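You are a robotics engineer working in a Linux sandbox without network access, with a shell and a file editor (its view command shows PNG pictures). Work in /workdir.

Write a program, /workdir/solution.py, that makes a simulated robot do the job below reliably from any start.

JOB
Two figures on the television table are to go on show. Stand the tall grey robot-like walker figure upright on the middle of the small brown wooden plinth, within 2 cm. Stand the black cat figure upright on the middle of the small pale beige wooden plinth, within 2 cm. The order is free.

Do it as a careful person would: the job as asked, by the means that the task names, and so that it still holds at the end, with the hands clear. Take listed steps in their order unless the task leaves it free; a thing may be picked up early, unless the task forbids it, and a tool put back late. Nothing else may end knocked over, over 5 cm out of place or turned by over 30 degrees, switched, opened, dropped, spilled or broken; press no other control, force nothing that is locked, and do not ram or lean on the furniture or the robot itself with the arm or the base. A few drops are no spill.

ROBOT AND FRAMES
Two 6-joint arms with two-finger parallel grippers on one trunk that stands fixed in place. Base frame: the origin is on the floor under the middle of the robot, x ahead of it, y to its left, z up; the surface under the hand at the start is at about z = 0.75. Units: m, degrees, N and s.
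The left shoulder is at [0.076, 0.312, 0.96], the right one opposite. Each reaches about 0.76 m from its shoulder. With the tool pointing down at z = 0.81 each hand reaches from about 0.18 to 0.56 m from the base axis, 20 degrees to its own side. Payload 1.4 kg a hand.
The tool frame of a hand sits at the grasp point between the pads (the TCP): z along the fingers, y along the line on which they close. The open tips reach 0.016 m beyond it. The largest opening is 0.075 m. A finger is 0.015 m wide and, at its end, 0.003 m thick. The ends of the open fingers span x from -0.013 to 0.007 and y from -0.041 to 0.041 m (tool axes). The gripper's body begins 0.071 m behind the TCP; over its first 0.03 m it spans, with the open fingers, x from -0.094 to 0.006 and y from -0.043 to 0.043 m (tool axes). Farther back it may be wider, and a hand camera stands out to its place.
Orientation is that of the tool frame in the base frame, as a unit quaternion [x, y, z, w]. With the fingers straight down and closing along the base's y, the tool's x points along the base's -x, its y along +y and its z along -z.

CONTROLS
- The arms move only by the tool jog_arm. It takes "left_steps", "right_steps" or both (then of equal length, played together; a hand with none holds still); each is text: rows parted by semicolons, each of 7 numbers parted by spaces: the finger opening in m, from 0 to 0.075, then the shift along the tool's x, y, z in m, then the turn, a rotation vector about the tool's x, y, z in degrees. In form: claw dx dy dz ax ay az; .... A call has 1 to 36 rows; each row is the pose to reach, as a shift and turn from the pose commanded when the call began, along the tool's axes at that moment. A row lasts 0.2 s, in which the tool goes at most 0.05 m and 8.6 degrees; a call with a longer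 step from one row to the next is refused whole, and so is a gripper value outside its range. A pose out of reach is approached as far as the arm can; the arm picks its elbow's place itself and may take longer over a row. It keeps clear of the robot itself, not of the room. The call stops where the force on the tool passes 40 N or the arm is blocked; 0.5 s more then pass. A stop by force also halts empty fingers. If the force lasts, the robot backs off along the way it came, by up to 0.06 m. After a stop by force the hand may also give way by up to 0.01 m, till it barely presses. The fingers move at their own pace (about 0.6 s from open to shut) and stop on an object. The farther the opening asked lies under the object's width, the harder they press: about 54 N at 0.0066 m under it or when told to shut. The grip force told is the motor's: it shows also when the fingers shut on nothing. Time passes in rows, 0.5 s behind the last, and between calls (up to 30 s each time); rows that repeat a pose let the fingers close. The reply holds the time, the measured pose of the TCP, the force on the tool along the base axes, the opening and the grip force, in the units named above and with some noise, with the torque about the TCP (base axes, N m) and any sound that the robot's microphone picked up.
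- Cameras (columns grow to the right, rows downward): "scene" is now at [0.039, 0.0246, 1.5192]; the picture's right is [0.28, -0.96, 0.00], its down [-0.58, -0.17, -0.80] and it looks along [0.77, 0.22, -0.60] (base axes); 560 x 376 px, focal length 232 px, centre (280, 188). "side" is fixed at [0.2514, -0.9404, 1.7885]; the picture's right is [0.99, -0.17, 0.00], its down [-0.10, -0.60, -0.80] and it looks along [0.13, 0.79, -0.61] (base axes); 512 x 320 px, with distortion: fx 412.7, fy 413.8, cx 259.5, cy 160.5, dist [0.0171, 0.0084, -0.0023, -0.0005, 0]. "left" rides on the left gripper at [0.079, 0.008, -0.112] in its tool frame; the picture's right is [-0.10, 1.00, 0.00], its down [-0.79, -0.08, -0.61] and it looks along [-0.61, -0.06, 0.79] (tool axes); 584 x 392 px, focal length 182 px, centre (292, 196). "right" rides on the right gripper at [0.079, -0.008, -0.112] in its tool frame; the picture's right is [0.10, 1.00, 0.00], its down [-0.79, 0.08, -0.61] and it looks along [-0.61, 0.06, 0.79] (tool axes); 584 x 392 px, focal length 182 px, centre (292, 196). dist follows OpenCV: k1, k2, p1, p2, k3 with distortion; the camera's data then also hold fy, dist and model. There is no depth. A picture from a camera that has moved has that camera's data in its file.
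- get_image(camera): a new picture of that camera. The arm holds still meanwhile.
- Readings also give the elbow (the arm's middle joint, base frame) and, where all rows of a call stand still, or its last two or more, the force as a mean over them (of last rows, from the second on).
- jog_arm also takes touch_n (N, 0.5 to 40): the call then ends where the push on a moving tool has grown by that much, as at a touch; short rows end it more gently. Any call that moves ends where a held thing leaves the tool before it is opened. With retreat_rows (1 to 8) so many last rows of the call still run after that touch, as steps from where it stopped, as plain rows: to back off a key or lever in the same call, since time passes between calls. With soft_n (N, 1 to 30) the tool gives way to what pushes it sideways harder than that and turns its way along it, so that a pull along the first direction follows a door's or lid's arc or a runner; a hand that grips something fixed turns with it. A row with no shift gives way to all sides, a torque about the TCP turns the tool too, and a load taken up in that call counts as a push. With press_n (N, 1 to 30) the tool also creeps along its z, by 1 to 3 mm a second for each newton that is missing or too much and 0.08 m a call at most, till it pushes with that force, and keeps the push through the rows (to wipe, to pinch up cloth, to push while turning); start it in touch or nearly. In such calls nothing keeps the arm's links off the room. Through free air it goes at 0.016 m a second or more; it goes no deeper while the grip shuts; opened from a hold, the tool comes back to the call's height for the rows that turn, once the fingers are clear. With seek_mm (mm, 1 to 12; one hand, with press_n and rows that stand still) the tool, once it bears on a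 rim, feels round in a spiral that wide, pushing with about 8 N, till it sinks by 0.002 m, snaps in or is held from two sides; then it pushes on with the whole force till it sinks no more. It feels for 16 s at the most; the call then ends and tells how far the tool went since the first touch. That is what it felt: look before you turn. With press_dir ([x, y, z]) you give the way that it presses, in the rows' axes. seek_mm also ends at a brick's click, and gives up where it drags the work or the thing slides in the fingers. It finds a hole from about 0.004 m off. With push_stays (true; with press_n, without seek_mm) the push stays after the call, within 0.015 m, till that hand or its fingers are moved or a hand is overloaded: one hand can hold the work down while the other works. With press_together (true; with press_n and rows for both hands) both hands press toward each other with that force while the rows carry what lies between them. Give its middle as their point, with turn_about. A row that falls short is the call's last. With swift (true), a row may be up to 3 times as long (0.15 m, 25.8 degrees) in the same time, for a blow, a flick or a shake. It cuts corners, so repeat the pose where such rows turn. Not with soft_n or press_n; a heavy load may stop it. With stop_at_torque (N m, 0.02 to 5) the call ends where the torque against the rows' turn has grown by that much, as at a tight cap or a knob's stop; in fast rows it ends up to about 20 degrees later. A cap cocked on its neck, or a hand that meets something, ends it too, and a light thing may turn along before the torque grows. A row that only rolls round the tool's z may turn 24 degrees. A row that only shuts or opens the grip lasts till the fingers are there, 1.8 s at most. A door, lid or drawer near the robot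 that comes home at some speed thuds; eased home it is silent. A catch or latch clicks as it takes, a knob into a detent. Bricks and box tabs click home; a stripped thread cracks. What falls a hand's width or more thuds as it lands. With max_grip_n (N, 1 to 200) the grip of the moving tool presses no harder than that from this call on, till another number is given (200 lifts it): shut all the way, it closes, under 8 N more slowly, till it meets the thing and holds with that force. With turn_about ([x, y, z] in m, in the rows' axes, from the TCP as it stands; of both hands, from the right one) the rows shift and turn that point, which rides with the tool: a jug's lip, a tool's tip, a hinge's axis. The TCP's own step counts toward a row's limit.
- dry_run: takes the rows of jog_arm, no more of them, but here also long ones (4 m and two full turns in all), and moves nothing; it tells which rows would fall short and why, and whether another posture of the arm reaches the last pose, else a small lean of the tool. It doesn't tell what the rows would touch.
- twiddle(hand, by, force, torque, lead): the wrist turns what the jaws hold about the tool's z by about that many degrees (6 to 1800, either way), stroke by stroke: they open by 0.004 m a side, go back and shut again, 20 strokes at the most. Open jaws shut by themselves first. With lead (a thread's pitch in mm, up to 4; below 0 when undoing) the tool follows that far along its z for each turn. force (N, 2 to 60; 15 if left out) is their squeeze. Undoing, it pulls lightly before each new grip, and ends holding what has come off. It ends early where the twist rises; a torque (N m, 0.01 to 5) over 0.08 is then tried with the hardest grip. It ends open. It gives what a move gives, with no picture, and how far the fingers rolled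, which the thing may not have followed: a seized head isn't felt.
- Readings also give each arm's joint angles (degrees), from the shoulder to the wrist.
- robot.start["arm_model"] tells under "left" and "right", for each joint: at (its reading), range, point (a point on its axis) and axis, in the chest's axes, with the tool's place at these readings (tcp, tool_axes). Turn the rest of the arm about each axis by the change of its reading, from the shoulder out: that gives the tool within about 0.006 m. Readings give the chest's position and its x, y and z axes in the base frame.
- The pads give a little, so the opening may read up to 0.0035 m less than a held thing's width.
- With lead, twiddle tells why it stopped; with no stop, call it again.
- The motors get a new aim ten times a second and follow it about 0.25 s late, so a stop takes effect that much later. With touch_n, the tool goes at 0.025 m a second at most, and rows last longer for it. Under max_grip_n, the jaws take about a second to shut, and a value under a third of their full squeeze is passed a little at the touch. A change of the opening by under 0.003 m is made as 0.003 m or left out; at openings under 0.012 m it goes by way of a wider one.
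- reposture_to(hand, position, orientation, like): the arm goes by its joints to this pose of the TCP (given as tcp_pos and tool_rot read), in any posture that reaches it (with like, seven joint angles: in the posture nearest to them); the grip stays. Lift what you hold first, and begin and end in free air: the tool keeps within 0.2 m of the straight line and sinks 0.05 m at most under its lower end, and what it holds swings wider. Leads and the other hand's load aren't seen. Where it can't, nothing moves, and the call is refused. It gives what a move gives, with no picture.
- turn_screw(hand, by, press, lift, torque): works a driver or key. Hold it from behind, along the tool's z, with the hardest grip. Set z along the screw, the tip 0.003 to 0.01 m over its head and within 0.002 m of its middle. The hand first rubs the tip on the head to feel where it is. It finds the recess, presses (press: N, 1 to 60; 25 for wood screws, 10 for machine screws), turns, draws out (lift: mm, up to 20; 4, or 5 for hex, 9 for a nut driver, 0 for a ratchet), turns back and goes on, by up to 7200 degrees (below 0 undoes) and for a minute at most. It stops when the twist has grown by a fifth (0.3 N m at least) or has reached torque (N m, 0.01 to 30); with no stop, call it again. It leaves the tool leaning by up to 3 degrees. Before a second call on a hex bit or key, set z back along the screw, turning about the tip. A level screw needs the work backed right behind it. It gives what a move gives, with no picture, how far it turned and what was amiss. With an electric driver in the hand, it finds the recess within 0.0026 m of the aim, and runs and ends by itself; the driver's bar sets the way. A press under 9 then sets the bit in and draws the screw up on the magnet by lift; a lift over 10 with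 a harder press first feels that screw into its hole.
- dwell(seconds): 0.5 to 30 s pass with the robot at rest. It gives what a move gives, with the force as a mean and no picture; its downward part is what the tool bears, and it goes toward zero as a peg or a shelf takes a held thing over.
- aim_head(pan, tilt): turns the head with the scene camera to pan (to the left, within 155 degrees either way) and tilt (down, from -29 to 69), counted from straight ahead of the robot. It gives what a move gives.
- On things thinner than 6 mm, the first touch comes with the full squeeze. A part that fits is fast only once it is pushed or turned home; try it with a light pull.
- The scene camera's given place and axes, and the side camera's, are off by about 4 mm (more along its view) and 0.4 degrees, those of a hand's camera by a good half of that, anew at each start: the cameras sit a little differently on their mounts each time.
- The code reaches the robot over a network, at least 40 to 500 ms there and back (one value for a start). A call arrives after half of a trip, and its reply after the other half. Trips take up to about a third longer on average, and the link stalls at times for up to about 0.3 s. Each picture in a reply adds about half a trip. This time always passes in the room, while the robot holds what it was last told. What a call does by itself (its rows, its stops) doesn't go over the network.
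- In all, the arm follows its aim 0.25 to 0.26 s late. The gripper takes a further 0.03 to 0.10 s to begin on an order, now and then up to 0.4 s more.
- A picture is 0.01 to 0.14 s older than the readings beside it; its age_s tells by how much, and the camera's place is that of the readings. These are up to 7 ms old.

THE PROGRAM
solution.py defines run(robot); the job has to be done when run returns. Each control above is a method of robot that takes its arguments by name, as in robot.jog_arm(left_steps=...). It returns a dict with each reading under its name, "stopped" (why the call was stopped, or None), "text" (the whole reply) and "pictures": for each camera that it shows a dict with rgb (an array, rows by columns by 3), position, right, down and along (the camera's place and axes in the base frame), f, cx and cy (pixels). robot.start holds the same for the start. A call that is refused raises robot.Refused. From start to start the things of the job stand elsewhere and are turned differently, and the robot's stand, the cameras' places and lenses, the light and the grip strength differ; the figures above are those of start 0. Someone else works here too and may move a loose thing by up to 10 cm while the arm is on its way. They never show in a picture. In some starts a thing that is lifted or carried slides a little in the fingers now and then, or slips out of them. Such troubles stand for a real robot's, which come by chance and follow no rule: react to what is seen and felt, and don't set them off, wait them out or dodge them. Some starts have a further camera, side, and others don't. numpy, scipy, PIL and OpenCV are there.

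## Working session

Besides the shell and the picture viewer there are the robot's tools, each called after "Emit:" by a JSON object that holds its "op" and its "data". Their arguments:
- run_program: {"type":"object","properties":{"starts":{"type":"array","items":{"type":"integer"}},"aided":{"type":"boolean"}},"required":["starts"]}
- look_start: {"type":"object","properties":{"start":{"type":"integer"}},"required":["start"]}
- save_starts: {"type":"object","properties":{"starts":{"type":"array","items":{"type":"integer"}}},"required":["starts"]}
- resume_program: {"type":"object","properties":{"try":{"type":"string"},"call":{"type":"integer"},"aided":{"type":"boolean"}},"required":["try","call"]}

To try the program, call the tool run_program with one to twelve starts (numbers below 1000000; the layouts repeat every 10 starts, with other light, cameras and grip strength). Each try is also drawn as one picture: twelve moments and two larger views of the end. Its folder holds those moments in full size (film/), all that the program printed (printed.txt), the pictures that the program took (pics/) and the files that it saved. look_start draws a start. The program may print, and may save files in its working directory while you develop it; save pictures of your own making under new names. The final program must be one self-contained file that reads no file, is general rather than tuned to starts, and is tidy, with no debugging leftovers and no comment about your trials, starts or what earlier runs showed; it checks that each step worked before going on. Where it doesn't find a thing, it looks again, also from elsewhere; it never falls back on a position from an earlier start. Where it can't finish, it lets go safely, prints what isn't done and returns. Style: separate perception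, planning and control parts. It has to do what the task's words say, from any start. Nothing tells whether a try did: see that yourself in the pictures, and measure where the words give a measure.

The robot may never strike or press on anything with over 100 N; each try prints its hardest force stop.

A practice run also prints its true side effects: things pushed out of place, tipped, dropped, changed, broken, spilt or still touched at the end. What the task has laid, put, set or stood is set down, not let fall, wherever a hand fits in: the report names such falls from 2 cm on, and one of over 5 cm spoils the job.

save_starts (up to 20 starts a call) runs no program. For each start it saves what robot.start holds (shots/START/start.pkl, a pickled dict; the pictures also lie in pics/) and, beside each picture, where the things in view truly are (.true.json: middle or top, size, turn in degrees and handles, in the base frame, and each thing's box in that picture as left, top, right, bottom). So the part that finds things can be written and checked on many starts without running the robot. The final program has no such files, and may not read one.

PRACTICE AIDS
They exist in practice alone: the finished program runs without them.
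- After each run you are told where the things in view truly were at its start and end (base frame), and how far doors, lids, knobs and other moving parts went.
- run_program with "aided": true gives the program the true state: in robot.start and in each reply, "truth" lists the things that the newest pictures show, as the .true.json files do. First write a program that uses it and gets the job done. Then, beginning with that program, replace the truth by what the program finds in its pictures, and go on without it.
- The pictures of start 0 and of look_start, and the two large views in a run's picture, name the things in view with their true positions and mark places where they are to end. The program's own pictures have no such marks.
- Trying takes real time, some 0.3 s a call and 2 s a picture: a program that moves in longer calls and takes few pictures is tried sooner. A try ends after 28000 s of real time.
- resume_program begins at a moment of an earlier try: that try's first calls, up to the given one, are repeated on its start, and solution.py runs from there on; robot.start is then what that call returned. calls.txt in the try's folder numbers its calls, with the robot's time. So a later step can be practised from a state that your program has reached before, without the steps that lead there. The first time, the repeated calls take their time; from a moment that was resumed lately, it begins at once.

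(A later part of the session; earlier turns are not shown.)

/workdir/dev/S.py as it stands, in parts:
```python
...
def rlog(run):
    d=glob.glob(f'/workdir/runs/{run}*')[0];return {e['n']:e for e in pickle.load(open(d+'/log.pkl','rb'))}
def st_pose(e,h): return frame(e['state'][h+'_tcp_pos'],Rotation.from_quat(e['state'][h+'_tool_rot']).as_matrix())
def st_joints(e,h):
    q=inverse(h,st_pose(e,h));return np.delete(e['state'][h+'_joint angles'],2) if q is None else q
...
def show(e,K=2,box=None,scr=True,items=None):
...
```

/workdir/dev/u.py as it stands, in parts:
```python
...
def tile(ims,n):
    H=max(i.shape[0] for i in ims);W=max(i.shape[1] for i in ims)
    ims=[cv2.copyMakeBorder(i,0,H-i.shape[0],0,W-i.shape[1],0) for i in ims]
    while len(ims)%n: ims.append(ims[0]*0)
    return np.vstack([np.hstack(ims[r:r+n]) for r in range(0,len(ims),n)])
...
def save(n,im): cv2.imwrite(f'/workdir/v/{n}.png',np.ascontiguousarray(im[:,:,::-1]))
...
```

```bash
cd /workdir; sed -n '/^#34/,$p' runs/012_start1/trace.txt | grep -v "scene b\|search l\|search t" | cut -c1-170
```

```text
#34 t48    fit scene cat score 1.15 shown 0.20 at [399 -119 1003] d [-1 -2 1] lean 2.5 err [-2 -8 -0] tilt 5
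#34 t48    fit scene walker score 2.07 shown 0.96 at [690 -59 955] d [-0 0 0] lean 0.0 err [-0 -4 0] tilt 0
#34 t48    search beige plinth 1.34/1.00 [244 -217] y52 0.95/1.00 [274 -59] y1 0.94/1.00 [274 -42] y1 err [-151 -103 0] tilt 0
#34 t48   look (2 calls) head in hand [-9 1 -10] gap 48.0 foot [399 -119 1003] lean 2.5 err [-2 -8 -0] tilt 5
#34 t48 Transfer.set_down
#35 t51   go (1 calls) right at [405 -106 1101] off [-1 -1 -1] 0.2deg J3 109 lag [-2 -10 -3 -20 0 3] F [0 0 -2]
#36 t51    fit right cat score 1.59 shown 0.54 at [392 -110 992] d [-2 0 -2] lean 0.4 err [-5 1 -0] tilt 3
#37 t51    fit scene cat score 1.49 shown 0.29 at [396 -115 989] d [1 3 -1] lean 3.3 err [-1 -4 -3] tilt 3
#37 t51    fit scene walker score 2.03 shown 1.00 at [692 -59 955] d [2 -0 0] lean 0.0 err [2 -4 0] tilt 0
#37 t51    search beige plinth 1.35/1.00 [244 -217] y51 0.95/1.00 [274 -59] y1 0.93/1.00 [274 -47] y2 err [-151 -103 0] tilt 0
#37 t51   look (2 calls) head in hand [-7 1 -8] gap 48.0 foot [396 -115 989] lean 3.3 err [-1 -4 -3] tilt 3
#38 t54   go (1 calls) right at [401 -105 1104] off [-1 -0 -0] 0.3deg J3 111 lag [3 -8 -4 -22 10 -4] F [4 3 1]
#39 t54    fit right cat score 1.59 shown 0.57 at [396 -111 997] d [4 2 2] lean 5.2 err [1 2 2] tilt 3
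#40 t54    fit scene cat score 1.10 shown 0.16 at [396 -121 996] d [-5 -4 2] lean 2.6 err [1 -8 1] tilt 3
#40 t54    fit scene walker score 2.05 shown 1.00 at [692 -59 955] d [0 0 0] lean 0.0 err [2 -4 0] tilt 0
#40 t54    search beige plinth 0.96/1.00 [274 -41] y1 0.94/1.00 [274 -58] y1 0.92/1.00 [274 -8] y0 err [-121 73 0] tilt 0
#40 t54   look (2 calls) head in hand [-8 1 -10] gap 48.0 foot [396 -121 996] lean 2.6 err [1 -8 1] tilt 3
#41 t57   go (1 calls) right at [403 -108 1101] off [1 -1 -1] 0.8deg J3 113 lag [-3 -11 -3 -23 -4 3] F [2 3 0]
#42 t57    fit right cat score 1.46 shown 0.54 at [396 -111 994] d [-2 -1 0] lean 5.9 err [1 3 2] tilt 1
#43 t57    fit scene cat score 1.03 shown 0.22 at [398 -115 992] d [2 5 -1] lean 1.8 err [2 -2 -0] tilt 1
#43 t57    fit scene walker score 2.04 shown 1.00 at [692 -59 955] d [-0 -0 0] lean 0.0 err [2 -4 0] tilt 0
#43 t57    search beige plinth 1.28/1.00 [248 -221] y50 0.93/1.00 [274 -50] y2 0.92/1.00 [274 -34] y0 err [-147 -107 0] tilt 0
#43 t57   look (2 calls) head in hand [-8 1 -12] gap 48.0 foot [398 -115 992] lean 1.8 err [2 -2 -0] tilt 1
#44 t60   go (1 calls) right at [402 -108 1095] off [-0 -0 1] 0.1deg J3 115 lag [-2 -9 -2 -23 -3 3] F [1 3 0]
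#50 t66   lower (7 calls) [7 28] -> 0.01519999999999988 at [404 -106 1086]
#51 t66    fit right cat score 1.51 shown 0.52 at [401 -109 978] d [2 -1 -1] lean 7.8 err [3 4 1] tilt 1
#52 t66    fit scene cat score 1.01 shown 0.17 at [403 -116 977] d [1 -3 1] lean 2.7 err [5 -4 -0] tilt 1
#52 t66    fit scene walker score 2.04 shown 1.00 at [692 -59 955] d [-0 -0 0] lean 0.0 err [2 -4 0] tilt 0
#52 t66   look (2 calls) head in hand [-7 2 -13] gap 48.0 foot [403 -116 977] lean 2.7 err [5 -4 -0] tilt 1
#52 t66 Transfer.let_go
#53 t69   set_fingers (1 calls) gap 0.0750 at [404 -106 1086]
#55 t72   go (2 calls) right at [324 -121 1112] off [-1 -0 -4] 0.8deg J3 118 lag [2 -6 -3 -0 3 1] F [3 0 -1]
#57 t74   go (2 calls) right at [266 -131 1146] off [-0 1 -0] 0.3deg J3 111 lag [3 0 -7 4 7 6] F [3 -0 -1]
#59 t79   park (2 calls) right
#61 t80    fit scene cat score 1.56 shown 0.91 at [401 -116 977] d [-2 1 0] lean 0.0 err [3 -3 -0] tilt 0
#61 t80    search walker 2.09/1.00 [691 -59] y171 2.05/1.00 [691 -59] y-13 1.99/1.00 [692 -59] y161 err [1 -4 0] tilt 0
#61 t80    search brown plinth 2.51/1.00 [424 97] y-1 1.02/1.00 [492 -406] y8 1.00/1.00 [325 -341] y0 err [4 -3 0] tilt 0
#61 t80 PLAN walker left cost 2.6 pitch -6 az -30
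#61 t80 Transfer.take
#63 t89    fit scene walker score 2.08 shown 0.70 at [692 -58 955] d [1 0 0] lean 0.0 err [2 -3 0] tilt 0
#63 t89    search walker 2.08/0.70 [692 -58] y168 2.08/0.69 [692 -58] y168 2.07/0.69 [692 -58] y-13 err [2 -3 0] tilt 0
#65 t92   go (2 calls) left at [600 -6 1124] off [-0 1 -1] 0.5deg J3 92 lag [0 7 2 -3 1 2] F [1 -0 2]
#66 t92    fit scene walker score 1.80 shown 0.66 at [692 -58 955] d [1 0 0] lean 0.0 err [2 -3 0] tilt 0
#66 t92    search walker 1.80/0.66 [692 -58] y168 1.77/0.58 [694 -59] y-22 1.75/0.64 [692 -59] y159 err [2 -3 0] tilt 0
#67 t92    fit left walker score 1.95 shown 0.46 at [694 -70 974] d [3 -11 19] lean 6.9 err [4 -15 19] tilt 0
#68 t96   go (1 calls) left at [635 -30 1142] off [-1 0 -1] 0.1deg J3 79 lag [0 9 -11 0 2 3] F [-7 4 -2]
#69 t96    fit scene walker score 1.97 shown 0.44 at [693 -59 955] d [2 -0 0] lean 0.0 err [3 -4 0] tilt 0
#69 t96    search walker 2.04/0.42 [695 -60] y-23 1.95/0.43 [692 -59] y160 1.85/0.40 [694 -59] y0 err [5 -5 0] tilt 0
#70 t96    fit left walker score 1.76 shown 0.20 at [694 -71 974] d [1 -1 -0] lean 6.9 err [4 -16 19] tilt 0
#75 t103   go (5 calls) left at [686 -58 1139] off [0 1 -5] 0.8deg J3 52 lag [3 -11 -3 1 3 -2] F [2 -1 -3]
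#76 t103    fit left walker score 1.56 shown 0.09 at [691 -74 971] d [-3 -3 -3] lean 6.0 err [1 -19 16] tilt 0
#81 t109   go (5 calls) left at [688 -61 1137] off [-0 -1 -4] 0.4deg J3 49 lag [2 -5 -5 2 4 -3] F [-3 2 -2]
#82 t109    fit left walker score 1.95 shown 0.08 at [684 -66 971] d [-7 8 0] lean 2.7 err [-6 -11 16] tilt 0
#83 t111   go (1 calls) left at [689 -60 1142] off [0 1 1] 0.1deg J3 48 lag [-1 -6 -3 2 -2 -3] F [-3 2 -3]
#84 t111    fit left walker score 1.73 shown 0.08 at [684 -64 971] d [0 2 -1] lean 2.2 err [-6 -9 16] tilt 0
#85 t114   set_fingers (1 calls) gap 0.0348 at [688 -59 1144]
#85 t114 Transfer.lift
#87 t118   ! stopped stopped in row 5 (left hand): the arm was blocked; the commanded pose is now the measured one
Setback: the left arm stopped: stopped in row 5 (left hand): the arm was blocked; the commanded pose is now the measured one.
#88 t119   go (1 calls) left at [679 -54 1154] off [1 -0 2] 0.8deg J3 46 lag [0 -6 3 5 0 0] F [7 -5 1]
#91 t122   lower (4 calls) [2 80] -> 9.999999999998899e-05 at [678 -55 1154]
#92 t124   set_fingers (1 calls) gap 0.0747 at [678 -54 1152]
#94 t127   go (2 calls) left at [607 -15 1182] off [-1 0 0] 0.5deg J3 78 lag [1 -3 -2 16 -1 1] F [8 -4 3]
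#96 t130   go (2 calls) left at [581 -1 1253] off [-1 0 2] 0.4deg J3 70 lag [1 3 -20 27 -4 2] F [4 -2 0]
#98 t137   park (2 calls) left
#100 t138    fit scene cat score 1.59 shown 0.93 at [401 -116 977] d [0 -0 0] lean 0.0 err [3 -4 -0] tilt 0
#100 t138    search walker 2.10/1.00 [669 -47] y-16 2.03/1.00 [669 -47] y168 2.01/1.00 [671 -47] y-15 err [1 -4 0] tilt 0
#100 t138    search brown plinth 2.54/1.00 [424 97] y-0 0.98/1.00 [325 -341] y0 0.86/0.69 [784 -131] y13 err [4 -3 0] tilt 0
#100 t138 PLAN walker left cost 1.6 pitch -0 az -30
#100 t138 Transfer.take
#102 t146    fit scene walker score 2.05 shown 0.66 at [670 -46 955] d [1 0 0] lean 0.0 err [2 -3 0] tilt 0
#102 t146    search walker 2.07/0.67 [670 -46] y163 2.06/0.66 [669 -46] y-16 2.04/0.66 [669 -46] y-16 err [2 -3 0] tilt 0
#104 t150   go (2 calls) left at [577 6 1125] off [-1 1 0] 0.2deg J3 94 lag [-3 6 2 -0 -2 3] F [0 -0 2]
#105 t150    fit scene walker score 1.78 shown 0.57 at [672 -47 955] d [2 -0 0] lean 0.0 err [4 -4 0] tilt 0
#105 t150    search walker 1.79/0.64 [670 -47] y155 1.78/0.57 [672 -47] y-28 1.77/0.66 [670 -47] y165 err [2 -4 0] tilt 0
#106 t150    fit left walker score 1.93 shown 0.56 at [681 -55 975] d [11 -9 20] lean 5.2 err [13 -12 20] tilt 0
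#108 t154   go (2 calls) left at [626 -20 1145] off [1 0 2] 0.2deg J3 77 lag [-1 6 -5 -2 -1 2] F [-6 4 -3]
#109 t154    fit scene walker score 2.02 shown 0.40 at [671 -47 955] d [2 0 0] lean 0.0 err [3 -4 0] tilt 0
#109 t154    search walker 2.04/0.45 [671 -47] y160 1.99/0.40 [670 -46] y-15 1.95/0.43 [670 -46] y173 err [3 -4 0] tilt 0
#110 t154    fit left walker score 1.62 shown 0.24 at [670 -55 971] d [-10 0 -3] lean 4.5 err [2 -12 16] tilt 0
#111 t158   go (1 calls) left at [668 -46 1142] off [-0 0 2] 0.4deg J3 54 lag [1 7 -3 2 -1 4] F [-12 8 -3]
#112 t158    fit left walker score 1.84 shown 0.12 at [668 -57 969] d [-2 -2 -2] lean 3.1 err [0 -14 14] tilt 0
#113 t159   go (1 calls) left at [668 -51 1137] off [-0 0 -2] 0.3deg J3 54 lag [2 7 -5 2 2 3] F [-13 8 -4]
#114 t159    fit left walker score 1.78 shown 0.12 at [668 -59 969] d [0 -2 -0] lean 4.4 err [0 -16 14] tilt 0
#115 t162   set_fingers (1 calls) gap 0.0339 at [668 -52 1138]
#115 t162 Transfer.lift
#118 t168   ! stopped stopped in row 2 (left hand): the held thing left the tool; the commanded pose is now the measured one
Setback: the left arm stopped: stopped in row 2 (left hand): the held thing left the tool; the commanded pose is now the measured one.
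#119 t169   set_fingers (1 calls) gap 0.0744 at [655 -43 1208]
#121 t172   go (2 calls) left at [584 -5 1241] off [-2 -2 3] 0.5deg J3 73 lag [-2 -5 6 -0 -1 1] F [9 -4 5]
#123 t175   go (2 calls) left at [559 12 1311] off [-0 1 2] 0.2deg J3 59 lag [-0 -4 -4 6 6 0] F [-1 0 -4]
#125 t182   park (2 calls) left
#127 t183    fit scene cat score 1.64 shown 0.93 at [401 -116 977] d [-0 -0 0] lean 0.0 err [3 -4 -0] tilt 0
#127 t183    search walker 0.74/1.00 [822 -395] y-69 0.71/1.00 [796 -378] y102 0.69/1.00 [796 -381] y-75 err [76 -326 66] tilt 97
#127 t183    search brown plinth 2.53/1.00 [424 98] y-1 1.03/1.00 [492 -407] y8 0.96/1.00 [325 -342] y1 err [4 -2 0] tilt 0
#127 t183 PLAN None
Not done: the walker isn't seen on the middle of the brown plinth.
```

View /workdir/runs/012_start1/film.png

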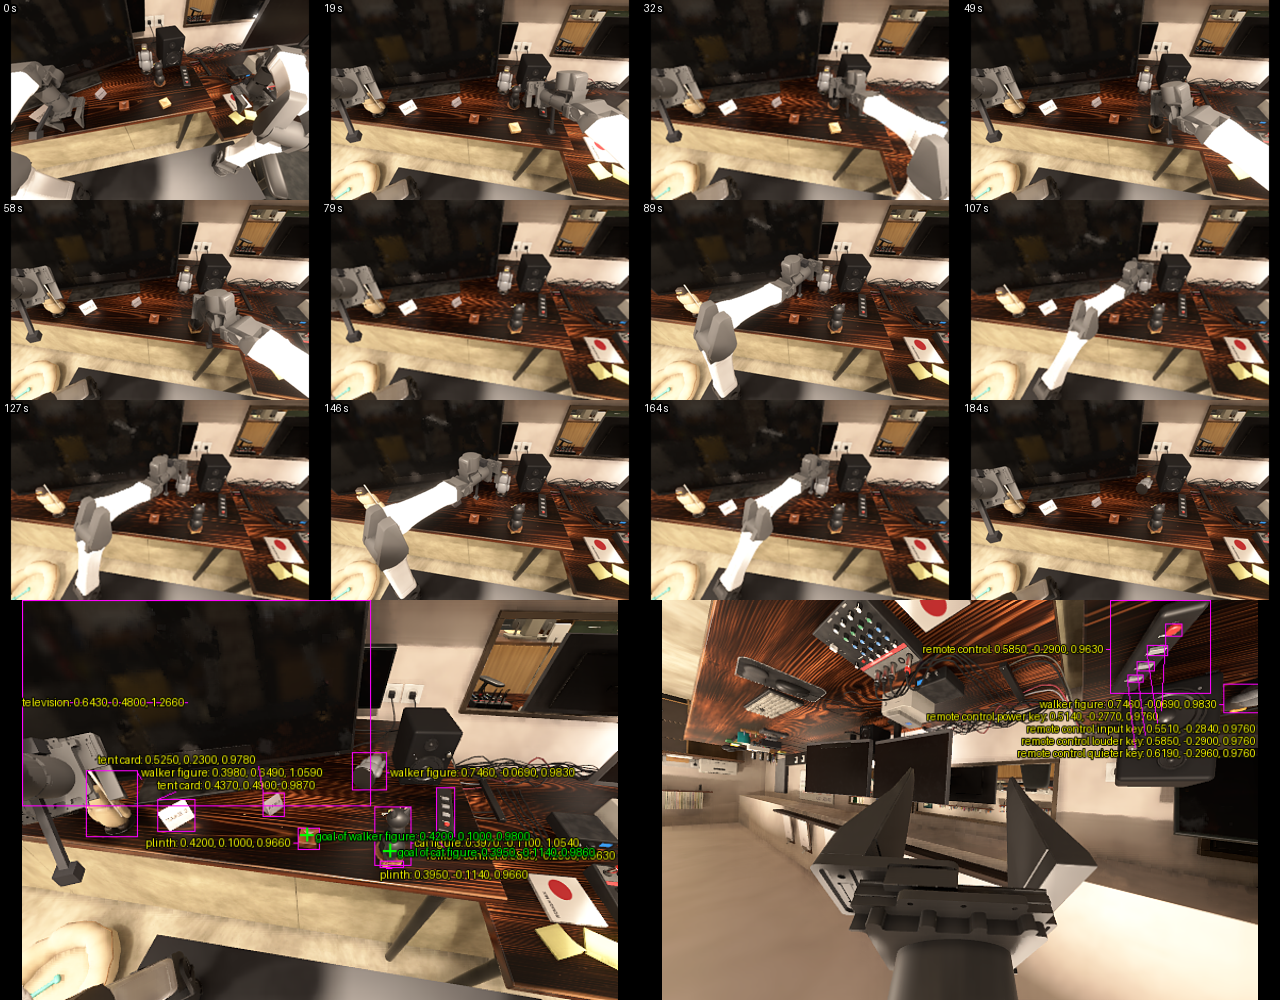

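```bash
cd /workdir/dev; cat >> S.py <<'E'
def jl(L,a,b,h):
    np.set_printoptions(precision=1,suppress=True,linewidth=200)
    for n in range(a,b+1):
        e=L[n]
        if e['control']!='jog_arm': continue
        rows=e['args'].get(h+'_steps','').split(';');last=np.array(rows[-1].split(),float)
        R=st_pose(L[n-1],h)[:3,:3];s=e['state']
        t=[(x['name'][:3],x['centre'],x['tilt']) for x in e['reply'].get('truth',[]) if 'figure' in x['name'] and x['size'][2]<.2 and np.hypot(*(np.array(x['centre'])-s[h+'_tcp_pos'])[:2])<.12]
        print(n,'t',s['time_s'],len(rows),'cmd',R@last[1:4]*1000,'at',np.array(s[h+'_tcp_pos'])*1000,st_joints(e,h)[1:4],'F',s[h+'_ft_force'],'gap',s[h+'_finger_gap'],t,(e['reply']['stopped'] or '')[:40])
E
cat > t2.py <<'E'
from S import *
L=rlog('012_start1')
jl(L,64,92,'left');jl(L,107,119,'left')
save('b',tile([show(L[n],1) for n in (67,70,76,84,110,114)],2))
print(L[118]['reply']['text'])
E
python3 t2.py
```

```text
64 t 91.0 2 cmd [ 13.   -7.6 -35. ] at [ 586.1    0.4 1161. ] [ 20.2  89.7 -25.7] F [-2.6, 1.3, 1.7] gap 0.075 [('wal', [0.69, -0.055, 1.049], 0)] 
65 t 92.2 2 cmd [ 13.8  -5.8 -36. ] at [ 599.5   -6.2 1124.5] [ 24.9  92.2 -33.4] F [0.8, -0.2, 1.9] gap 0.075 [('wal', [0.69, -0.055, 1.049], 0)] 
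68 t 95.6 4 cmd [ 37.5 -23.8  24. ] at [ 635.4  -29.5 1142.1] [ 34.8  79.  -36.2] F [-7.3, 4.3, -2.5] gap 0.075 [('wal', [0.69, -0.055, 1.049], 0)] 
71 t 99.0 5 cmd [ 49.  -28.2  -2.8] at [ 686.1  -57.9 1145.4] [ 50.9  50.9 -24.7] F [-11.7, 6.6, -4.5] gap 0.075 [('wal', [0.69, -0.055, 1.049], 0)] 
72 t 100.0 1 cmd [-3.3  1.2  3.7] at [ 686.3  -58.1 1141.1] [ 51.   51.2 -24.5] F [5.8, -2.0, 1.3] gap 0.075 [('wal', [0.69, -0.055, 1.049], 0)] 
73 t 101.0 1 cmd [-1.3  0.1  5.2] at [ 686.2  -58.2 1141. ] [ 51.   51.2 -24.4] F [8.3, -4.2, -0.2] gap 0.075 [('wal', [0.69, -0.055, 1.049], 0)] 
74 t 102.1 1 cmd [-0.9  0.4  2.3] at [ 686.1  -58.1 1140.2] [ 50.9  51.7 -25.1] F [6.9, -2.4, 1.3] gap 0.075 [('wal', [0.69, -0.055, 1.049], 0)] 
75 t 103.1 1 cmd [-1.   0.1  5.3] at [ 685.6  -57.5 1138.7] [ 50.6  51.9 -24.4] F [1.7, -1.3, -2.7] gap 0.075 [('wal', [0.69, -0.055, 1.049], 0)] 
77 t 105.0 1 cmd [ 5.  -3.8 -9.2] at [ 685.1  -58.4 1153.7] [ 50.9  49.3 -23.2] F [-8.9, 4.7, -3.3] gap 0.075 [('wal', [0.69, -0.055, 1.049], 0)] 
78 t 106.2 2 cmd [  2.2  -3.3 -13.1] at [ 687.7  -61.4 1141.9] [ 52.1  48.7 -22.5] F [-12.7, 8.4, -3.4] gap 0.075 [('wal', [0.69, -0.055, 1.049], 0)] 
79 t 107.3 1 cmd [1.6 9.1 7.5] at [ 689.2  -59.2 1138.8] [ 52.1  49.2 -22.9] F [12.3, -6.9, 1.9] gap 0.075 [('wal', [0.69, -0.055, 1.049], 0)] 
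80 t 108.3 1 cmd [-1.9 -2.5  1.8] at [ 689.4  -58.9 1138.5] [ 52.1  49.2 -23. ] F [6.9, -3.7, 0.4] gap 0.075 [('wal', [0.69, -0.055, 1.049], 0)] 
81 t 109.3 1 cmd [-2.7 -3.5  4.3] at [ 688.  -61. 1137.] [ 52.   49.4 -22.8] F [-3.2, 1.9, -2.5] gap 0.075 [('wal', [0.69, -0.055, 1.049], 0)] 
83 t 111.1 1 cmd [1.8 3.7 4.6] at [ 688.6  -59.6 1142.4] [ 52.   48.2 -21.7] F [-2.8, 1.6, -2.7] gap 0.075 [('wal', [0.69, -0.055, 1.049], 0)] 
85 t 113.6 3 cmd [0. 0. 0.] at [ 688.4  -59.3 1144.1] [ 52.   48.1 -21.6] F [2.7, -1.2, 0.6] gap 0.0348 [('wal', [0.69, -0.054, 1.049], 0)] 
86 t 115.7 6 cmd [-12.5   7.8  42.3] at [ 681.6  -54.7 1153.7] [ 49.8  46.  -13.6] F [0.9, 0.4, -3.2] gap 0.0357 [('wal', [0.671, -0.044, 1.049], 0)] 
87 t 118.0 5 cmd [-5.4  3.  35.9] at [ 678.4  -53.7 1153.7] [ 49.1  45.7 -10.9] F [-1.9, 0.8, -1.8] gap 0.0324 [('wal', [0.666, -0.041, 1.05], 2)] stopped in row 5 (left hand): the arm wa
88 t 119.1 1 cmd [-1.1  0.7  2.3] at [ 679.   -53.9 1154.1] [ 49.1  46.3 -12.3] F [6.6, -5.2, 1.4] gap 0.0324 [('wal', [0.667, -0.042, 1.05], 1)] 
89 t 120.1 1 cmd [ 0. -0. -3.] at [ 679.2  -54.  1153.9] [ 49.   47.  -13.4] F [7.3, -4.5, 2.7] gap 0.0324 [('wal', [0.668, -0.043, 1.049], 1)] 
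90 t 121.1 1 cmd [-0.4  0.2 -6. ] at [ 679.2  -54.  1153.6] [ 49.   47.1 -13.4] F [7.6, -4.9, 1.8] gap 0.0324 [('wal', [0.668, -0.043, 1.049], 0)] 
91 t 122.2 1 cmd [-0.6 -0.7 -3. ] at [ 678.   -55.3 1153.6] [ 48.8  47.6 -13.9] F [7.3, -4.3, 0.4] gap 0.0324 [('wal', [0.668, -0.043, 1.049], 0)] 
92 t 124.0 3 cmd [0. 0. 0.] at [ 678.4  -54.5 1151.6] [ 48.8  47.6 -13.4] F [6.4, -4.0, 1.6] gap 0.0747 [('wal', [0.668, -0.043, 1.049], 0)] 
107 t 153.1 5 cmd [ 48.3 -26.5  21.4] at [ 625.2  -20.  1140.2] [ 30.8  78.  -23.4] F [-8.1, 4.5, -2.6] gap 0.0747 [('wal', [0.668, -0.043, 1.049], 0)] 
108 t 154.2 1 cmd [ 0.4 -0.8  6.5] at [ 626.2  -20.3 1145.4] [ 30.9  77.3 -23.6] F [-5.8, 4.0, -2.6] gap 0.0747 [('wal', [0.668, -0.043, 1.049], 0)] 
111 t 157.5 5 cmd [ 39.9 -28.   -8.4] at [ 667.9  -45.9 1142.3] [ 44.6  54.2 -12.7] F [-11.5, 8.1, -3.3] gap 0.0747 [('wal', [0.668, -0.043, 1.049], 0)] 
113 t 159.2 1 cmd [ 0.6 -5.4 -3.5] at [ 668.3  -51.3 1137. ] [ 45.5  53.5 -12.7] F [-13.4, 8.2, -4.4] gap 0.0747 [('wal', [0.668, -0.043, 1.049], 0)] 
115 t 161.7 3 cmd [0. 0. 0.] at [ 668.5  -51.9 1138.4] [ 45.7  53.1 -12.6] F [-2.4, 2.3, 0.0] gap 0.0339 [('wal', [0.668, -0.043, 1.049], 0)] 
116 t 163.7 6 cmd [-15.8   8.7  53.1] at [ 660.7  -47.  1142.9] [44.6 49.5 -3.3] F [8.0, -3.6, -2.5] gap 0.0339 [('wal', [0.654, -0.036, 1.052], 5)] 
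117 t 165.6 5 cmd [-4.2  1.5 41.4] at [ 655.6  -45.7 1166.3] [43.4 47.8 -2.1] F [-3.0, 1.5, -7.9] gap 0.0339 [('wal', [0.651, -0.036, 1.075], 3)] 
118 t 167.5 2 cmd [ 2.2  3.6 14.9] at [ 654.7  -43.3 1207.6] [42.5 46.8 -7.3] F [-2.8, 0.4, -2.3] gap 0.0 [('wal', [0.746, -0.069, 0.983], 97)] stopped in row 2 (left hand): the held t
119 t 169.4 3 cmd [0. 0. 0.] at [ 654.9  -43.  1208.5] [42.5 46.8 -7.6] F [0.4, -0.2, -0.3] gap 0.0744 [('wal', [0.746, -0.069, 0.983], 97)] 
time_s: 167.5
left_tcp_pos: [0.6547, -0.0433, 1.2076]
left_tool_rot: [0.159, 0.636, -0.205, 0.726]
left_ft_force: [-2.8, 0.4, -2.3]
left_ft_torque: [0.02, 0.04, 0.02]
left_finger_gap: 0.0
left_gripper_force: 40.5
left_joint angles: [29.9, 42.5, 0.0, 46.8, -7.3, 90.2, 1.7]
left_elbow: [0.2318, 0.201, 1.155]
right_tcp_pos: [0.271, -0.4409, 1.2186]
right_tool_rot: [0.261, 0.849, -0.135, 0.439]
right_ft_force: [-0.3, 0.1, 0.1]
right_ft_torque: [-0.01, 0.01, -0.01]
right_finger_gap: 0.075
right_gripper_force: 0.1
right_joint angles: [-33.3, -22.8, 0.0, 77.6, 70.5, 90.8, 0.5]
right_elbow: [-0.009, -0.255, 1.203]
left joints allow a turn about the tool's z of: [110.0, -110.0]
chest position: [0.0001, 0.0002, 0.9601]
chest axes: [[1.0, 0.0, 0.0], [0.0, 1.0, 0.0], [0.0, 0.0, 1.0]]
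head pan, tilt: [7.9, 45.0]
stops so far: 1
stopped in row 2 (left hand): the held thing left the tool; the commanded pose is now the measured one
```

View /workdir/v/b.png

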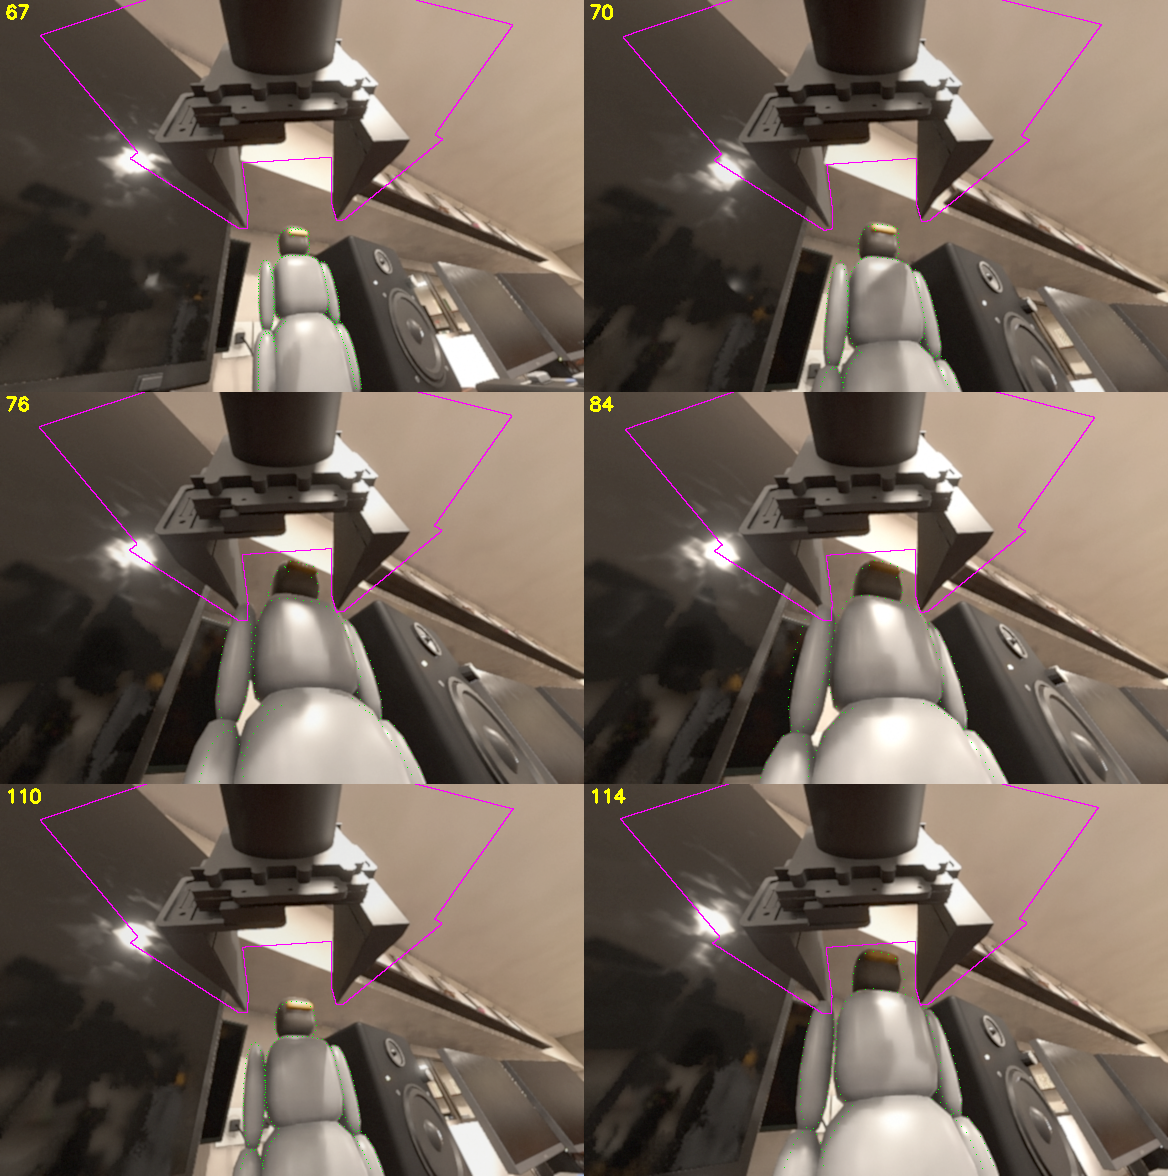

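```bash
cd /workdir; for r in 2 6; do echo == $r; grep -v "fit scene\|search" runs/012_start$r/trace.txt | cut -c1-150 | grep -v "park\|Transfer"; done
```

```text
== 2
#5 t7   go (3 calls) right at [348 -409 1021] off [-0 -0 1] 0.3deg J3 85 lag [-1 -5 -2 2 -1 -2] F [6 -1 3]
#9 t11 PLAN cat left cost 1.8 pitch 25 az -29
#13 t24   go (2 calls) left at [485 68 1066] off [1 1 0] 0.2deg J3 105 lag [-1 4 4 -3 -2 0] F [1 -1 3]
#15 t24    fit left cat score 1.21 shown 0.99 at [575 -3 976] d [-12 -11 21] lean 2.5 err [-4 -6 21] tilt 0
#17 t27   go (2 calls) left at [515 30 1085] off [0 -1 -1] 0.4deg J3 92 lag [2 3 -3 -1 -1 -3] F [-8 4 -5]
#19 t27    fit left cat score 1.25 shown 0.99 at [576 -6 974] d [1 -3 -2] lean 2.4 err [-3 -9 19] tilt 0
#22 t31   go (3 calls) left at [564 1 1084] off [-1 -0 0] 0.3deg J3 75 lag [2 8 -8 7 -5 -2] F [-4 4 -4]
#23 t31    fit left cat score 1.22 shown 0.81 at [574 -6 971] d [-2 0 -3] lean 2.1 err [-5 -9 16] tilt 0
#24 t33   set_fingers (1 calls) gap 0.0483 at [564 1 1084]
#26 t36   go (2 calls) left at [550 8 1128] off [-1 0 -1] 0.2deg J3 68 lag [2 -17 -11 -25 -2 -0] F [-1 1 -5]
#27 t36    fit left cat score 1.45 shown 0.73 at [560 -0 1015] d [1 -2 1] lean 2.4 err [-3 -8 18] tilt 0
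#28 t36   look (2 calls) head in hand [-5 -3 -4] gap 48.3 foot [569 14 999] lean 0.3 err [6 6 2] tilt 0
#30 t39   go (2 calls) left at [524 14 1129] off [0 -0 2] 0.3deg J3 75 lag [-3 -19 4 -29 -8 -4] F [5 -3 1]
#31 t39    fit left cat score 1.41 shown 0.73 at [534 2 1017] d [1 -0 0] lean 2.7 err [-1 -7 18] tilt 1
#32 t39   look (2 calls) head in hand [-5 -3 -4] gap 48.3 foot [541 15 1001] lean 0.5 err [6 5 2] tilt 1
#34 t43   go (2 calls) left at [503 20 1131] off [-1 1 3] 0.8deg J3 76 lag [-3 -0 -15 -10 -12 -4] F [1 0 -2]
#35 t43    fit left cat score 1.39 shown 0.72 at [511 5 1018] d [1 -1 -1] lean 5.3 err [1 -9 15] tilt 2
#36 t43   look (2 calls) head in hand [-3 -3 -5] gap 48.3 foot [520 17 1002] lean 2.0 err [10 3 -1] tilt 2
#37 t45   go (1 calls) left at [482 18 1130] off [0 0 2] 0.4deg J3 72 lag [-3 0 -12 -11 -13 -2] F [-8 2 -8]
#38 t45    fit left cat score 1.37 shown 0.73 at [487 7 1017] d [-1 1 0] lean 2.7 err [-1 -6 13] tilt 1
#39 t45   look (2 calls) head in hand [-4 -3 -4] gap 48.3 foot [494 20 1001] lean 4.0 err [6 7 -3] tilt 1
#41 t49   go (2 calls) left at [453 25 1124] off [-1 1 -3] 0.3deg J3 75 lag [-2 -13 -6 -12 -13 -3] F [-5 -0 -7]
#42 t49    fit left cat score 1.23 shown 0.73 at [460 8 1012] d [-1 -1 1] lean 6.6 err [2 -9 12] tilt 4
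#43 t49   look (2 calls) head in hand [-5 -3 -4] gap 48.3 foot [469 18 997] lean 2.4 err [11 2 -3] tilt 4
#48 t54   go (5 calls) left at [459 20 1126] off [0 1 6] 0.7deg J3 68 lag [-2 -4 -2 -15 -7 -2] F [-6 2 -6]
#49 t54    fit left cat score 1.18 shown 0.72 at [466 5 1013] d [1 -2 -1] lean 6.8 err [3 -9 11] tilt 2
#50 t54   look (2 calls) head in hand [-3 -3 -5] gap 48.3 foot [476 20 999] lean 0.9 err [12 6 -3] tilt 2
#53 t57   go (3 calls) left at [453 17 1122] off [-1 -1 1] 0.2deg J3 73 lag [0 -3 -11 -12 -13 -3] F [-5 2 -6]
#54 t57    fit left cat score 1.22 shown 0.71 at [461 3 1009] d [-1 2 1] lean 6.8 err [3 -10 12] tilt 3
#55 t57   look (2 calls) head in hand [-5 -3 -4] gap 48.3 foot [468 17 995] lean 2.3 err [10 4 -2] tilt 3
#57 t60   go (2 calls) left at [453 16 1119] off [0 -0 1] 0.7deg J3 75 lag [2 -17 5 -21 -3 1] F [6 -2 2]
#58 t60    fit left cat score 1.20 shown 0.73 at [467 2 1007] d [0 -1 -1] lean 9.5 err [6 -10 13] tilt 5
#59 t60   look (2 calls) head in hand [-3 -2 -6] gap 48.3 foot [472 15 993] lean 2.7 err [11 3 -1] tilt 5
#60 t62   go (1 calls) left at [451 16 1110] off [-2 0 -1] 0.3deg J3 78 lag [2 -15 1 -22 -5 1] F [2 1 -1]
#65 t66   lower (6 calls) [8 29] -> 0.015499999999999847 at [451 16 1104]
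#66 t66    fit left cat score 1.22 shown 0.72 at [465 3 992] d [-0 1 0] lean 9.4 err [7 -9 13] tilt 6
#67 t66   look (2 calls) head in hand [-3 -3 -5] gap 48.3 foot [471 16 978] lean 0.8 err [13 4 -1] tilt 6
#68 t68   set_fingers (1 calls) gap 0.0750 at [451 16 1104]
#70 t71   go (2 calls) left at [439 95 1134] off [1 0 -0] 0.4deg J3 76 lag [-3 -6 -10 11 -4 -3] F [-1 -1 -2]
#72 t72   go (2 calls) left at [430 155 1162] off [0 1 -2] 0.4deg J3 60 lag [-2 2 -2 2 -4 -0] F [-5 -3 -4]
#76 t80 PLAN walker left cost 1.6 pitch -0 az -33
#80 t89   go (2 calls) left at [612 110 1126] off [-1 -0 2] 0.2deg J3 95 lag [3 9 2 -6 3 -2] F [-1 -0 4]
#82 t89    fit left walker score 2.10 shown 0.48 at [684 33 969] d [-16 -19 14] lean 4.8 err [-6 -12 14] tilt 0
#84 t91   go (2 calls) left at [633 70 1139] off [0 -1 1] 0.3deg J3 87 lag [1 -1 -4 -2 1 2] F [6 -0 1]
#86 t91    fit left walker score 1.54 shown 0.27 at [682 35 968] d [-2 2 -1] lean 3.9 err [-8 -10 13] tilt 0
#87 t94   go (1 calls) left at [677 41 1138] off [-0 1 1] 0.7deg J3 69 lag [3 9 -12 12 5 -5] F [-11 5 -3]
#88 t94    fit left walker score 1.57 shown 0.09 at [684 32 965] d [2 -4 -3] lean 4.4 err [-6 -13 10] tilt 0
#89 t95   go (1 calls) left at [679 37 1136] off [-0 -1 1] 0.2deg J3 68 lag [2 8 -8 3 5 -4] F [-7 2 -2]
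#90 t95    fit left walker score 1.58 shown 0.10 at [682 30 965] d [-1 -1 0] lean 4.8 err [-8 -15 10] tilt 0
#91 t97   set_fingers (1 calls) gap 0.0360 at [680 38 1136]
#94 t101   go (3 calls) left at [666 44 1178] off [0 0 -2] 0.5deg J3 64 lag [-2 -25 -8 -49 -3 2] F [1 -1 -4]
#95 t101    fit left walker score 1.76 shown 0.09 at [666 38 1005] d [-3 0 -2] lean 4.3 err [-8 -9 11] tilt 1
#96 t101   look (2 calls) head in hand [2 -1 -9] gap 36.0 foot [684 56 995] lean 0.9 err [10 9 1] tilt 1
#98 t104   go (2 calls) left at [604 83 1185] off [-1 -0 3] 0.3deg J3 89 lag [-2 -23 0 -52 5 3] F [7 -2 -1]
#99 t104    fit left walker score 1.82 shown 0.08 at [603 74 1012] d [-0 -1 -0] lean 5.6 err [-8 -10 10] tilt 1
#100 t104   look (2 calls) head in hand [2 1 -10] gap 36.0 foot [622 93 1001] lean 1.3 err [11 9 -1] tilt 1
#102 t107   go (2 calls) left at [542 122 1182] off [-1 -0 -1] 0.4deg J3 106 lag [1 -17 -5 -40 1 1] F [6 -1 0]
#103 t107    fit left walker score 1.71 shown 0.09 at [540 115 1011] d [2 2 2] lean 2.7 err [-8 -11 11] tilt 2
#104 t107   look (2 calls) head in hand [-0 -1 -6] gap 36.0 foot [554 136 1000] lean 1.8 err [7 10 0] tilt 2
#106 t110   go (2 calls) left at [480 163 1184] off [-1 1 3] 0.6deg J3 120 lag [-0 -14 -6 -35 6 4] F [6 -1 -1]
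#107 t110    fit left walker score 1.78 shown 0.09 at [480 153 1015] d [0 2 2] lean 3.3 err [-5 -9 12] tilt 2
#108 t110   look (2 calls) head in hand [-2 -2 -3] gap 36.0 foot [490 170 1003] lean 0.6 err [5 8 -0] tilt 2
#110 t114   go (2 calls) left at [418 201 1182] off [-0 0 2] 0.3deg J3 130 lag [2 -12 -6 -34 5 0] F [3 -1 -3]
#111 t114    fit left walker score 1.62 shown 0.09 at [418 193 1011] d [-1 -1 -2] lean 3.0 err [-6 -9 11] tilt 1
#112 t114   look (2 calls) head in hand [-0 -2 -5] gap 36.0 foot [428 213 1000] lean 2.9 err [5 11 -0] tilt 1
#114 t116   go (2 calls) left at [423 204 1174] off [0 -0 -2] 0.3deg J3 129 lag [-5 -5 -18 -33 -7 8] F [-5 0 -8]
#115 t116    fit left walker score 1.67 shown 0.10 at [418 191 1005] d [2 -0 2] lean 4.2 err [-7 -11 12] tilt 4
#116 t116   look (2 calls) head in hand [-2 -2 -2] gap 36.0 foot [423 209 993] lean 0.8 err [-2 7 -0] tilt 4
#118 t119   go (2 calls) left at [423 203 1166] off [0 -1 -1] 0.2deg J3 131 lag [1 -4 -5 -47 3 -1] F [-0 1 -1]
#123 t122   lower (7 calls) [8 29] -> 0.014799999999999924 at [424 201 1159]
#124 t122    fit left walker score 1.77 shown 0.09 at [417 191 990] d [-5 2 -1] lean 3.5 err [-11 -11 11] tilt 3
#125 t122   look (2 calls) head in hand [-1 -2 -3] gap 36.0 foot [431 212 977] lean 1.7 err [3 10 -2] tilt 3
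#126 t124   set_fingers (1 calls) gap 0.0750 at [425 201 1163]
#128 t126   go (2 calls) left at [347 216 1193] off [0 1 0] 0.3deg J3 132 lag [3 -1 -8 9 3 -0] F [1 2 -4]
#130 t129   go (2 calls) left at [316 222 1262] off [-0 1 -1] 0.3deg J3 113 lag [4 1 -6 2 6 -4] F [-1 -2 -5]
#134 t133 PLAN None
== 6
#5 t7   go (3 calls) right at [345 -408 1020] off [-0 -1 0] 0.6deg J3 85 lag [-1 -3 -6 6 -4 -3] F [-2 1 -3]
#9 t11 PLAN walker left cost 5.0 pitch -6 az -49
#13 t23   go (2 calls) left at [625 89 1126] off [-1 0 1] 0.2deg J3 89 lag [1 7 2 -2 1 -2] F [1 -0 3]
#15 t23    fit left walker score 1.58 shown 0.34 at [699 -5 954] d [4 -15 -1] lean 3.8 err [-3 -13 -1] tilt 0
#17 t26   go (2 calls) left at [668 44 1124] off [0 0 1] 0.1deg J3 70 lag [2 9 -7 5 4 -3] F [-6 2 -1]
#19 t26    fit left walker score 1.41 shown 0.28 at [702 -11 956] d [3 -6 3] lean 5.3 err [-0 -19 1] tilt 0
#20 t28   go (1 calls) left at [703 0 1127] off [-0 -0 1] 0.2deg J3 43 lag [2 8 -4 3 5 -4] F [-14 5 -3]
#21 t28    fit left walker score 1.27 shown 0.11 at [700 -12 956] d [-2 -0 -0] lean 5.0 err [-2 -20 1] tilt 0
#22 t30   set_fingers (1 calls) gap 0.0374 at [704 0 1127]
#25 t35   go (3 calls) left at [690 8 1167] off [0 1 -4] 0.6deg J3 39 lag [-2 -29 -5 -42 -2 -3] F [3 -2 -3]
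#26 t35    fit left walker score 1.51 shown 0.09 at [680 1 995] d [-6 4 -1] lean 4.7 err [-6 -10 2] tilt 1
#27 t35   look (2 calls) head in hand [1 2 -3] gap 37.4 foot [675 14 995] lean 4.0 err [-11 2 1] tilt 1
#29 t38   go (2 calls) left at [611 55 1173] off [-2 -1 1] 0.5deg J3 88 lag [2 -23 -6 -43 4 -6] F [8 -2 -1]
#30 t38    fit left walker score 1.39 shown 0.09 at [613 45 1000] d [-0 -1 -1] lean 4.7 err [0 -15 0] tilt 3
#31 t38   look (2 calls) head in hand [3 2 -4] gap 37.4 foot [611 63 999] lean 1.4 err [-2 3 -1] tilt 3
#33 t41   go (2 calls) left at [549 101 1175] off [0 -0 1] 0.4deg J3 108 lag [0 -20 -4 -45 6 -2] F [9 -2 -1]
#34 t41    fit left walker score 1.48 shown 0.07 at [546 95 1000] d [-3 3 -1] lean 3.3 err [-2 -10 -3] tilt 2
#35 t41   look (2 calls) head in hand [4 1 -4] gap 37.4 foot [547 109 998] lean 2.0 err [-1 4 -5] tilt 2
#37 t45   go (2 calls) left at [484 151 1175] off [-2 1 -0] 0.5deg J3 124 lag [-0 -15 -10 -34 1 -1] F [0 1 -6]
#38 t45    fit left walker score 2.09 shown 0.06 at [473 146 999] d [-3 3 -1] lean 4.0 err [-7 -8 -6] tilt 1
#39 t45   look (2 calls) head in hand [5 2 -5] gap 37.4 foot [477 160 997] lean 3.3 err [-3 5 -7] tilt 1
#41 t48   go (2 calls) left at [428 202 1176] off [0 1 -0] 0.2deg J3 131 lag [-2 -13 -8 -33 1 3] F [2 -0 -4]
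#42 t48    fit left walker score 1.97 shown 0.06 at [406 191 1001] d [-5 2 -1] lean 7.9 err [-14 -10 -5] tilt 2
#43 t48   look (2 calls) head in hand [6 3 -5] gap 37.4 foot [412 206 996] lean 2.5 err [-8 5 -10] tilt 3
#45 t51   go (2 calls) left at [430 205 1173] off [-1 -0 1] 0.4deg J3 130 lag [-3 -12 -17 -43 -5 3] F [1 -0 -5]
#46 t51    fit left walker score 2.07 shown 0.06 at [402 189 999] d [-1 1 0] lean 10.4 err [-17 -12 -5] tilt 5
#47 t51   look (2 calls) head in hand [5 2 -5] gap 37.4 foot [411 202 993] lean 2.3 err [-8 1 -11] tilt 5
#48 t52   go (1 calls) left at [437 207 1172] off [1 0 -0] 0.2deg J3 127 lag [-2 -3 -20 -31 -3 3] F [-5 -1 -10]
#49 t52    fit left walker score 2.07 shown 0.06 at [402 191 1000] d [-1 1 -0] lean 11.8 err [-22 -11 -4] tilt 7
#50 t52   look (2 calls) head in hand [5 2 -6] gap 37.4 foot [412 204 993] lean 1.0 err [-11 2 -10] tilt 7
#53 t55   go (3 calls) left at [437 206 1162] off [-0 -0 -2] 0.4deg J3 129 lag [-0 -12 -7 -40 1 3] F [4 -1 2]
#60 t61   lower (10 calls) [8 29] -> 0.023199999999999887 at [437 206 1149]
#61 t61    fit left walker score 2.07 shown 0.06 at [404 189 976] d [1 -1 -0] lean 11.7 err [-21 -13 -5] tilt 7
#62 t61   look (2 calls) head in hand [6 2 -5] gap 37.4 foot [410 201 977] lean 1.1 err [-15 -1 -4] tilt 7
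#63 t63   set_fingers (1 calls) gap 0.0749 at [438 205 1155]
#65 t65   go (2 calls) left at [360 221 1182] off [1 0 -3] 0.5deg J3 133 lag [2 -2 -9 7 1 -2] F [3 2 -1]
#67 t67   go (2 calls) left at [334 226 1251] off [4 0 -3] 0.7deg J3 115 lag [7 1 -6 5 8 -2] F [-1 -2 -6]
#71 t72 PLAN cat right cost 2.0 pitch 25 az 24
#75 t80   go (2 calls) right at [460 -114 1066] off [1 -1 0] 0.3deg J3 114 lag [-2 3 7 -8 1 -5] F [-3 -1 0]
#77 t80    fit right cat score 1.57 shown 1.00 at [563 -91 928] d [10 -13 -27] lean 5.2 err [2 -12 -27] tilt 0
#79 t84   go (2 calls) right at [528 -100 1037] off [-0 -0 -0] 0.4deg J3 98 lag [-2 7 -11 5 -5 -2] F [-7 -2 -4]
#81 t84    fit right cat score 1.51 shown 0.99 at [565 -88 934] d [2 3 6] lean 5.8 err [4 -9 -21] tilt 0
#83 t87   go (2 calls) right at [582 -74 1042] off [-0 0 -1] 0.6deg J3 79 lag [-2 9 -15 14 -2 0] F [-7 -2 -2]
#84 t87    fit right cat score 1.95 shown 0.66 at [565 -87 939] d [-0 1 5] lean 2.5 err [4 -8 -16] tilt 0
#89 t92   go (5 calls) right at [575 -75 1050] off [0 0 1] 0.4deg J3 80 lag [2 6 4 -3 0 1] F [-0 -2 2]
#90 t92    fit right cat score 1.70 shown 0.64 at [564 -85 938] d [-1 2 -1] lean 0.9 err [3 -6 -17] tilt 0
#92 t93   go (2 calls) right at [571 -76 1047] off [0 -1 -1] 0.2deg J3 81 lag [-2 -10 7 -4 2 -1] F [8 4 3]
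#93 t93    fit right cat score 1.73 shown 0.75 at [565 -88 938] d [1 -3 0] lean 1.0 err [4 -9 -17] tilt 0
#94 t95   set_fingers (1 calls) gap 0.0472 at [571 -77 1047]
#96 t98   go (2 calls) right at [556 -83 1091] off [-2 -0 0] 0.4deg J3 75 lag [2 -15 -9 -29 3 2] F [4 2 -1]
#97 t98    fit right cat score 1.64 shown 0.64 at [549 -96 982] d [-1 -0 -0] lean 2.8 err [2 -7 -17] tilt 1
#98 t98   look (2 calls) head in hand [-9 -1 -4] gap 47.2 foot [536 -89 1000] lean 2.5 err [-11 0 1] tilt 1
#100 t101   go (2 calls) right at [504 -28 1092] off [0 -1 1] 0.2deg J3 85 lag [2 -14 -2 -28 -0 2] F [1 -0 -2]
#101 t101    fit right cat score 1.57 shown 0.62 at [500 -38 982] d [0 -0 -0] lean 2.4 err [5 -7 -17] tilt 2
#102 t101   look (2 calls) head in hand [-10 -2 -2] gap 47.2 foot [487 -28 999] lean 3.8 err [-8 4 0] tilt 2
#104 t105   go (2 calls) right at [449 32 1093] off [-2 -0 2] 0.2deg J3 84 lag [-0 1 -15 -14 2 -3] F [-6 -6 -7]
#105 t105    fit right cat score 1.81 shown 0.65 at [449 16 984] d [1 1 -1] lean 3.4 err [7 -14 -17] tilt 1
#106 t105   look (2 calls) head in hand [-10 -2 -0] gap 47.2 foot [431 29 1001] lean 2.3 err [-11 -1 1] tilt 2
#108 t107   go (2 calls) right at [450 27 1087] off [-0 0 1] 0.1deg J3 90 lag [2 -14 -3 -27 4 -7] F [3 1 0]
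#109 t107    fit right cat score 1.66 shown 0.65 at [454 13 978] d [1 1 0] lean 2.3 err [12 -12 -16] tilt 3
#110 t107   look (2 calls) head in hand [-11 -3 -0] gap 47.2 foot [434 26 995] lean 2.8 err [-8 1 1] tilt 3
#111 t109   go (1 calls) right at [448 29 1087] off [0 -0 2] 0.5deg J3 90 lag [2 -11 -4 -24 5 -4] F [4 2 -2]
#112 t109    fit right cat score 1.53 shown 0.64 at [456 10 980] d [-1 -1 0] lean 5.5 err [14 -16 -15] tilt 6
#113 t109   look (2 calls) head in hand [-11 -2 -1] gap 47.2 foot [437 24 996] lean 3.0 err [-5 -2 1] tilt 6
#114 t111   go (1 calls) right at [445 34 1083] off [-1 0 -1] 0.3deg J3 88 lag [3 -1 -14 -15 8 -5] F [-3 -3 -6]
#115 t111    fit right cat score 1.51 shown 0.66 at [454 11 976] d [1 1 -0] lean 7.6 err [15 -19 -15] tilt 8
#116 t111   look (2 calls) head in hand [-10 -2 -1] gap 47.2 foot [435 26 991] lean 0.9 err [-5 -4 0] tilt 8
#120 t115   go (4 calls) right at [446 34 1077] off [0 0 1] 0.3deg J3 90 lag [1 -10 -15 -23 3 1] F [-0 -1 -4]
#125 t119   lower (9 calls) [6 27] -> 0.010999999999999899 at [447 34 1072]
#126 t119    fit right cat score 1.47 shown 0.61 at [457 11 964] d [-0 -0 -1] lean 7.9 err [17 -21 -16] tilt 8
#127 t119   look (2 calls) head in hand [-9 -1 -2] gap 47.2 foot [436 27 978] lean 3.7 err [-3 -5 -2] tilt 8
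#128 t120   set_fingers (1 calls) gap 0.0749 at [447 34 1073]
#130 t123   go (2 calls) right at [381 -13 1104] off [-1 -0 1] 0.2deg J3 102 lag [0 -4 4 6 1 4] F [5 3 4]
#132 t125   go (2 calls) right at [332 -48 1130] off [-1 -0 -3] 0.2deg J3 105 lag [-2 -1 -4 10 -2 2] F [1 -2 -2]
#136 t131 PLAN None
```

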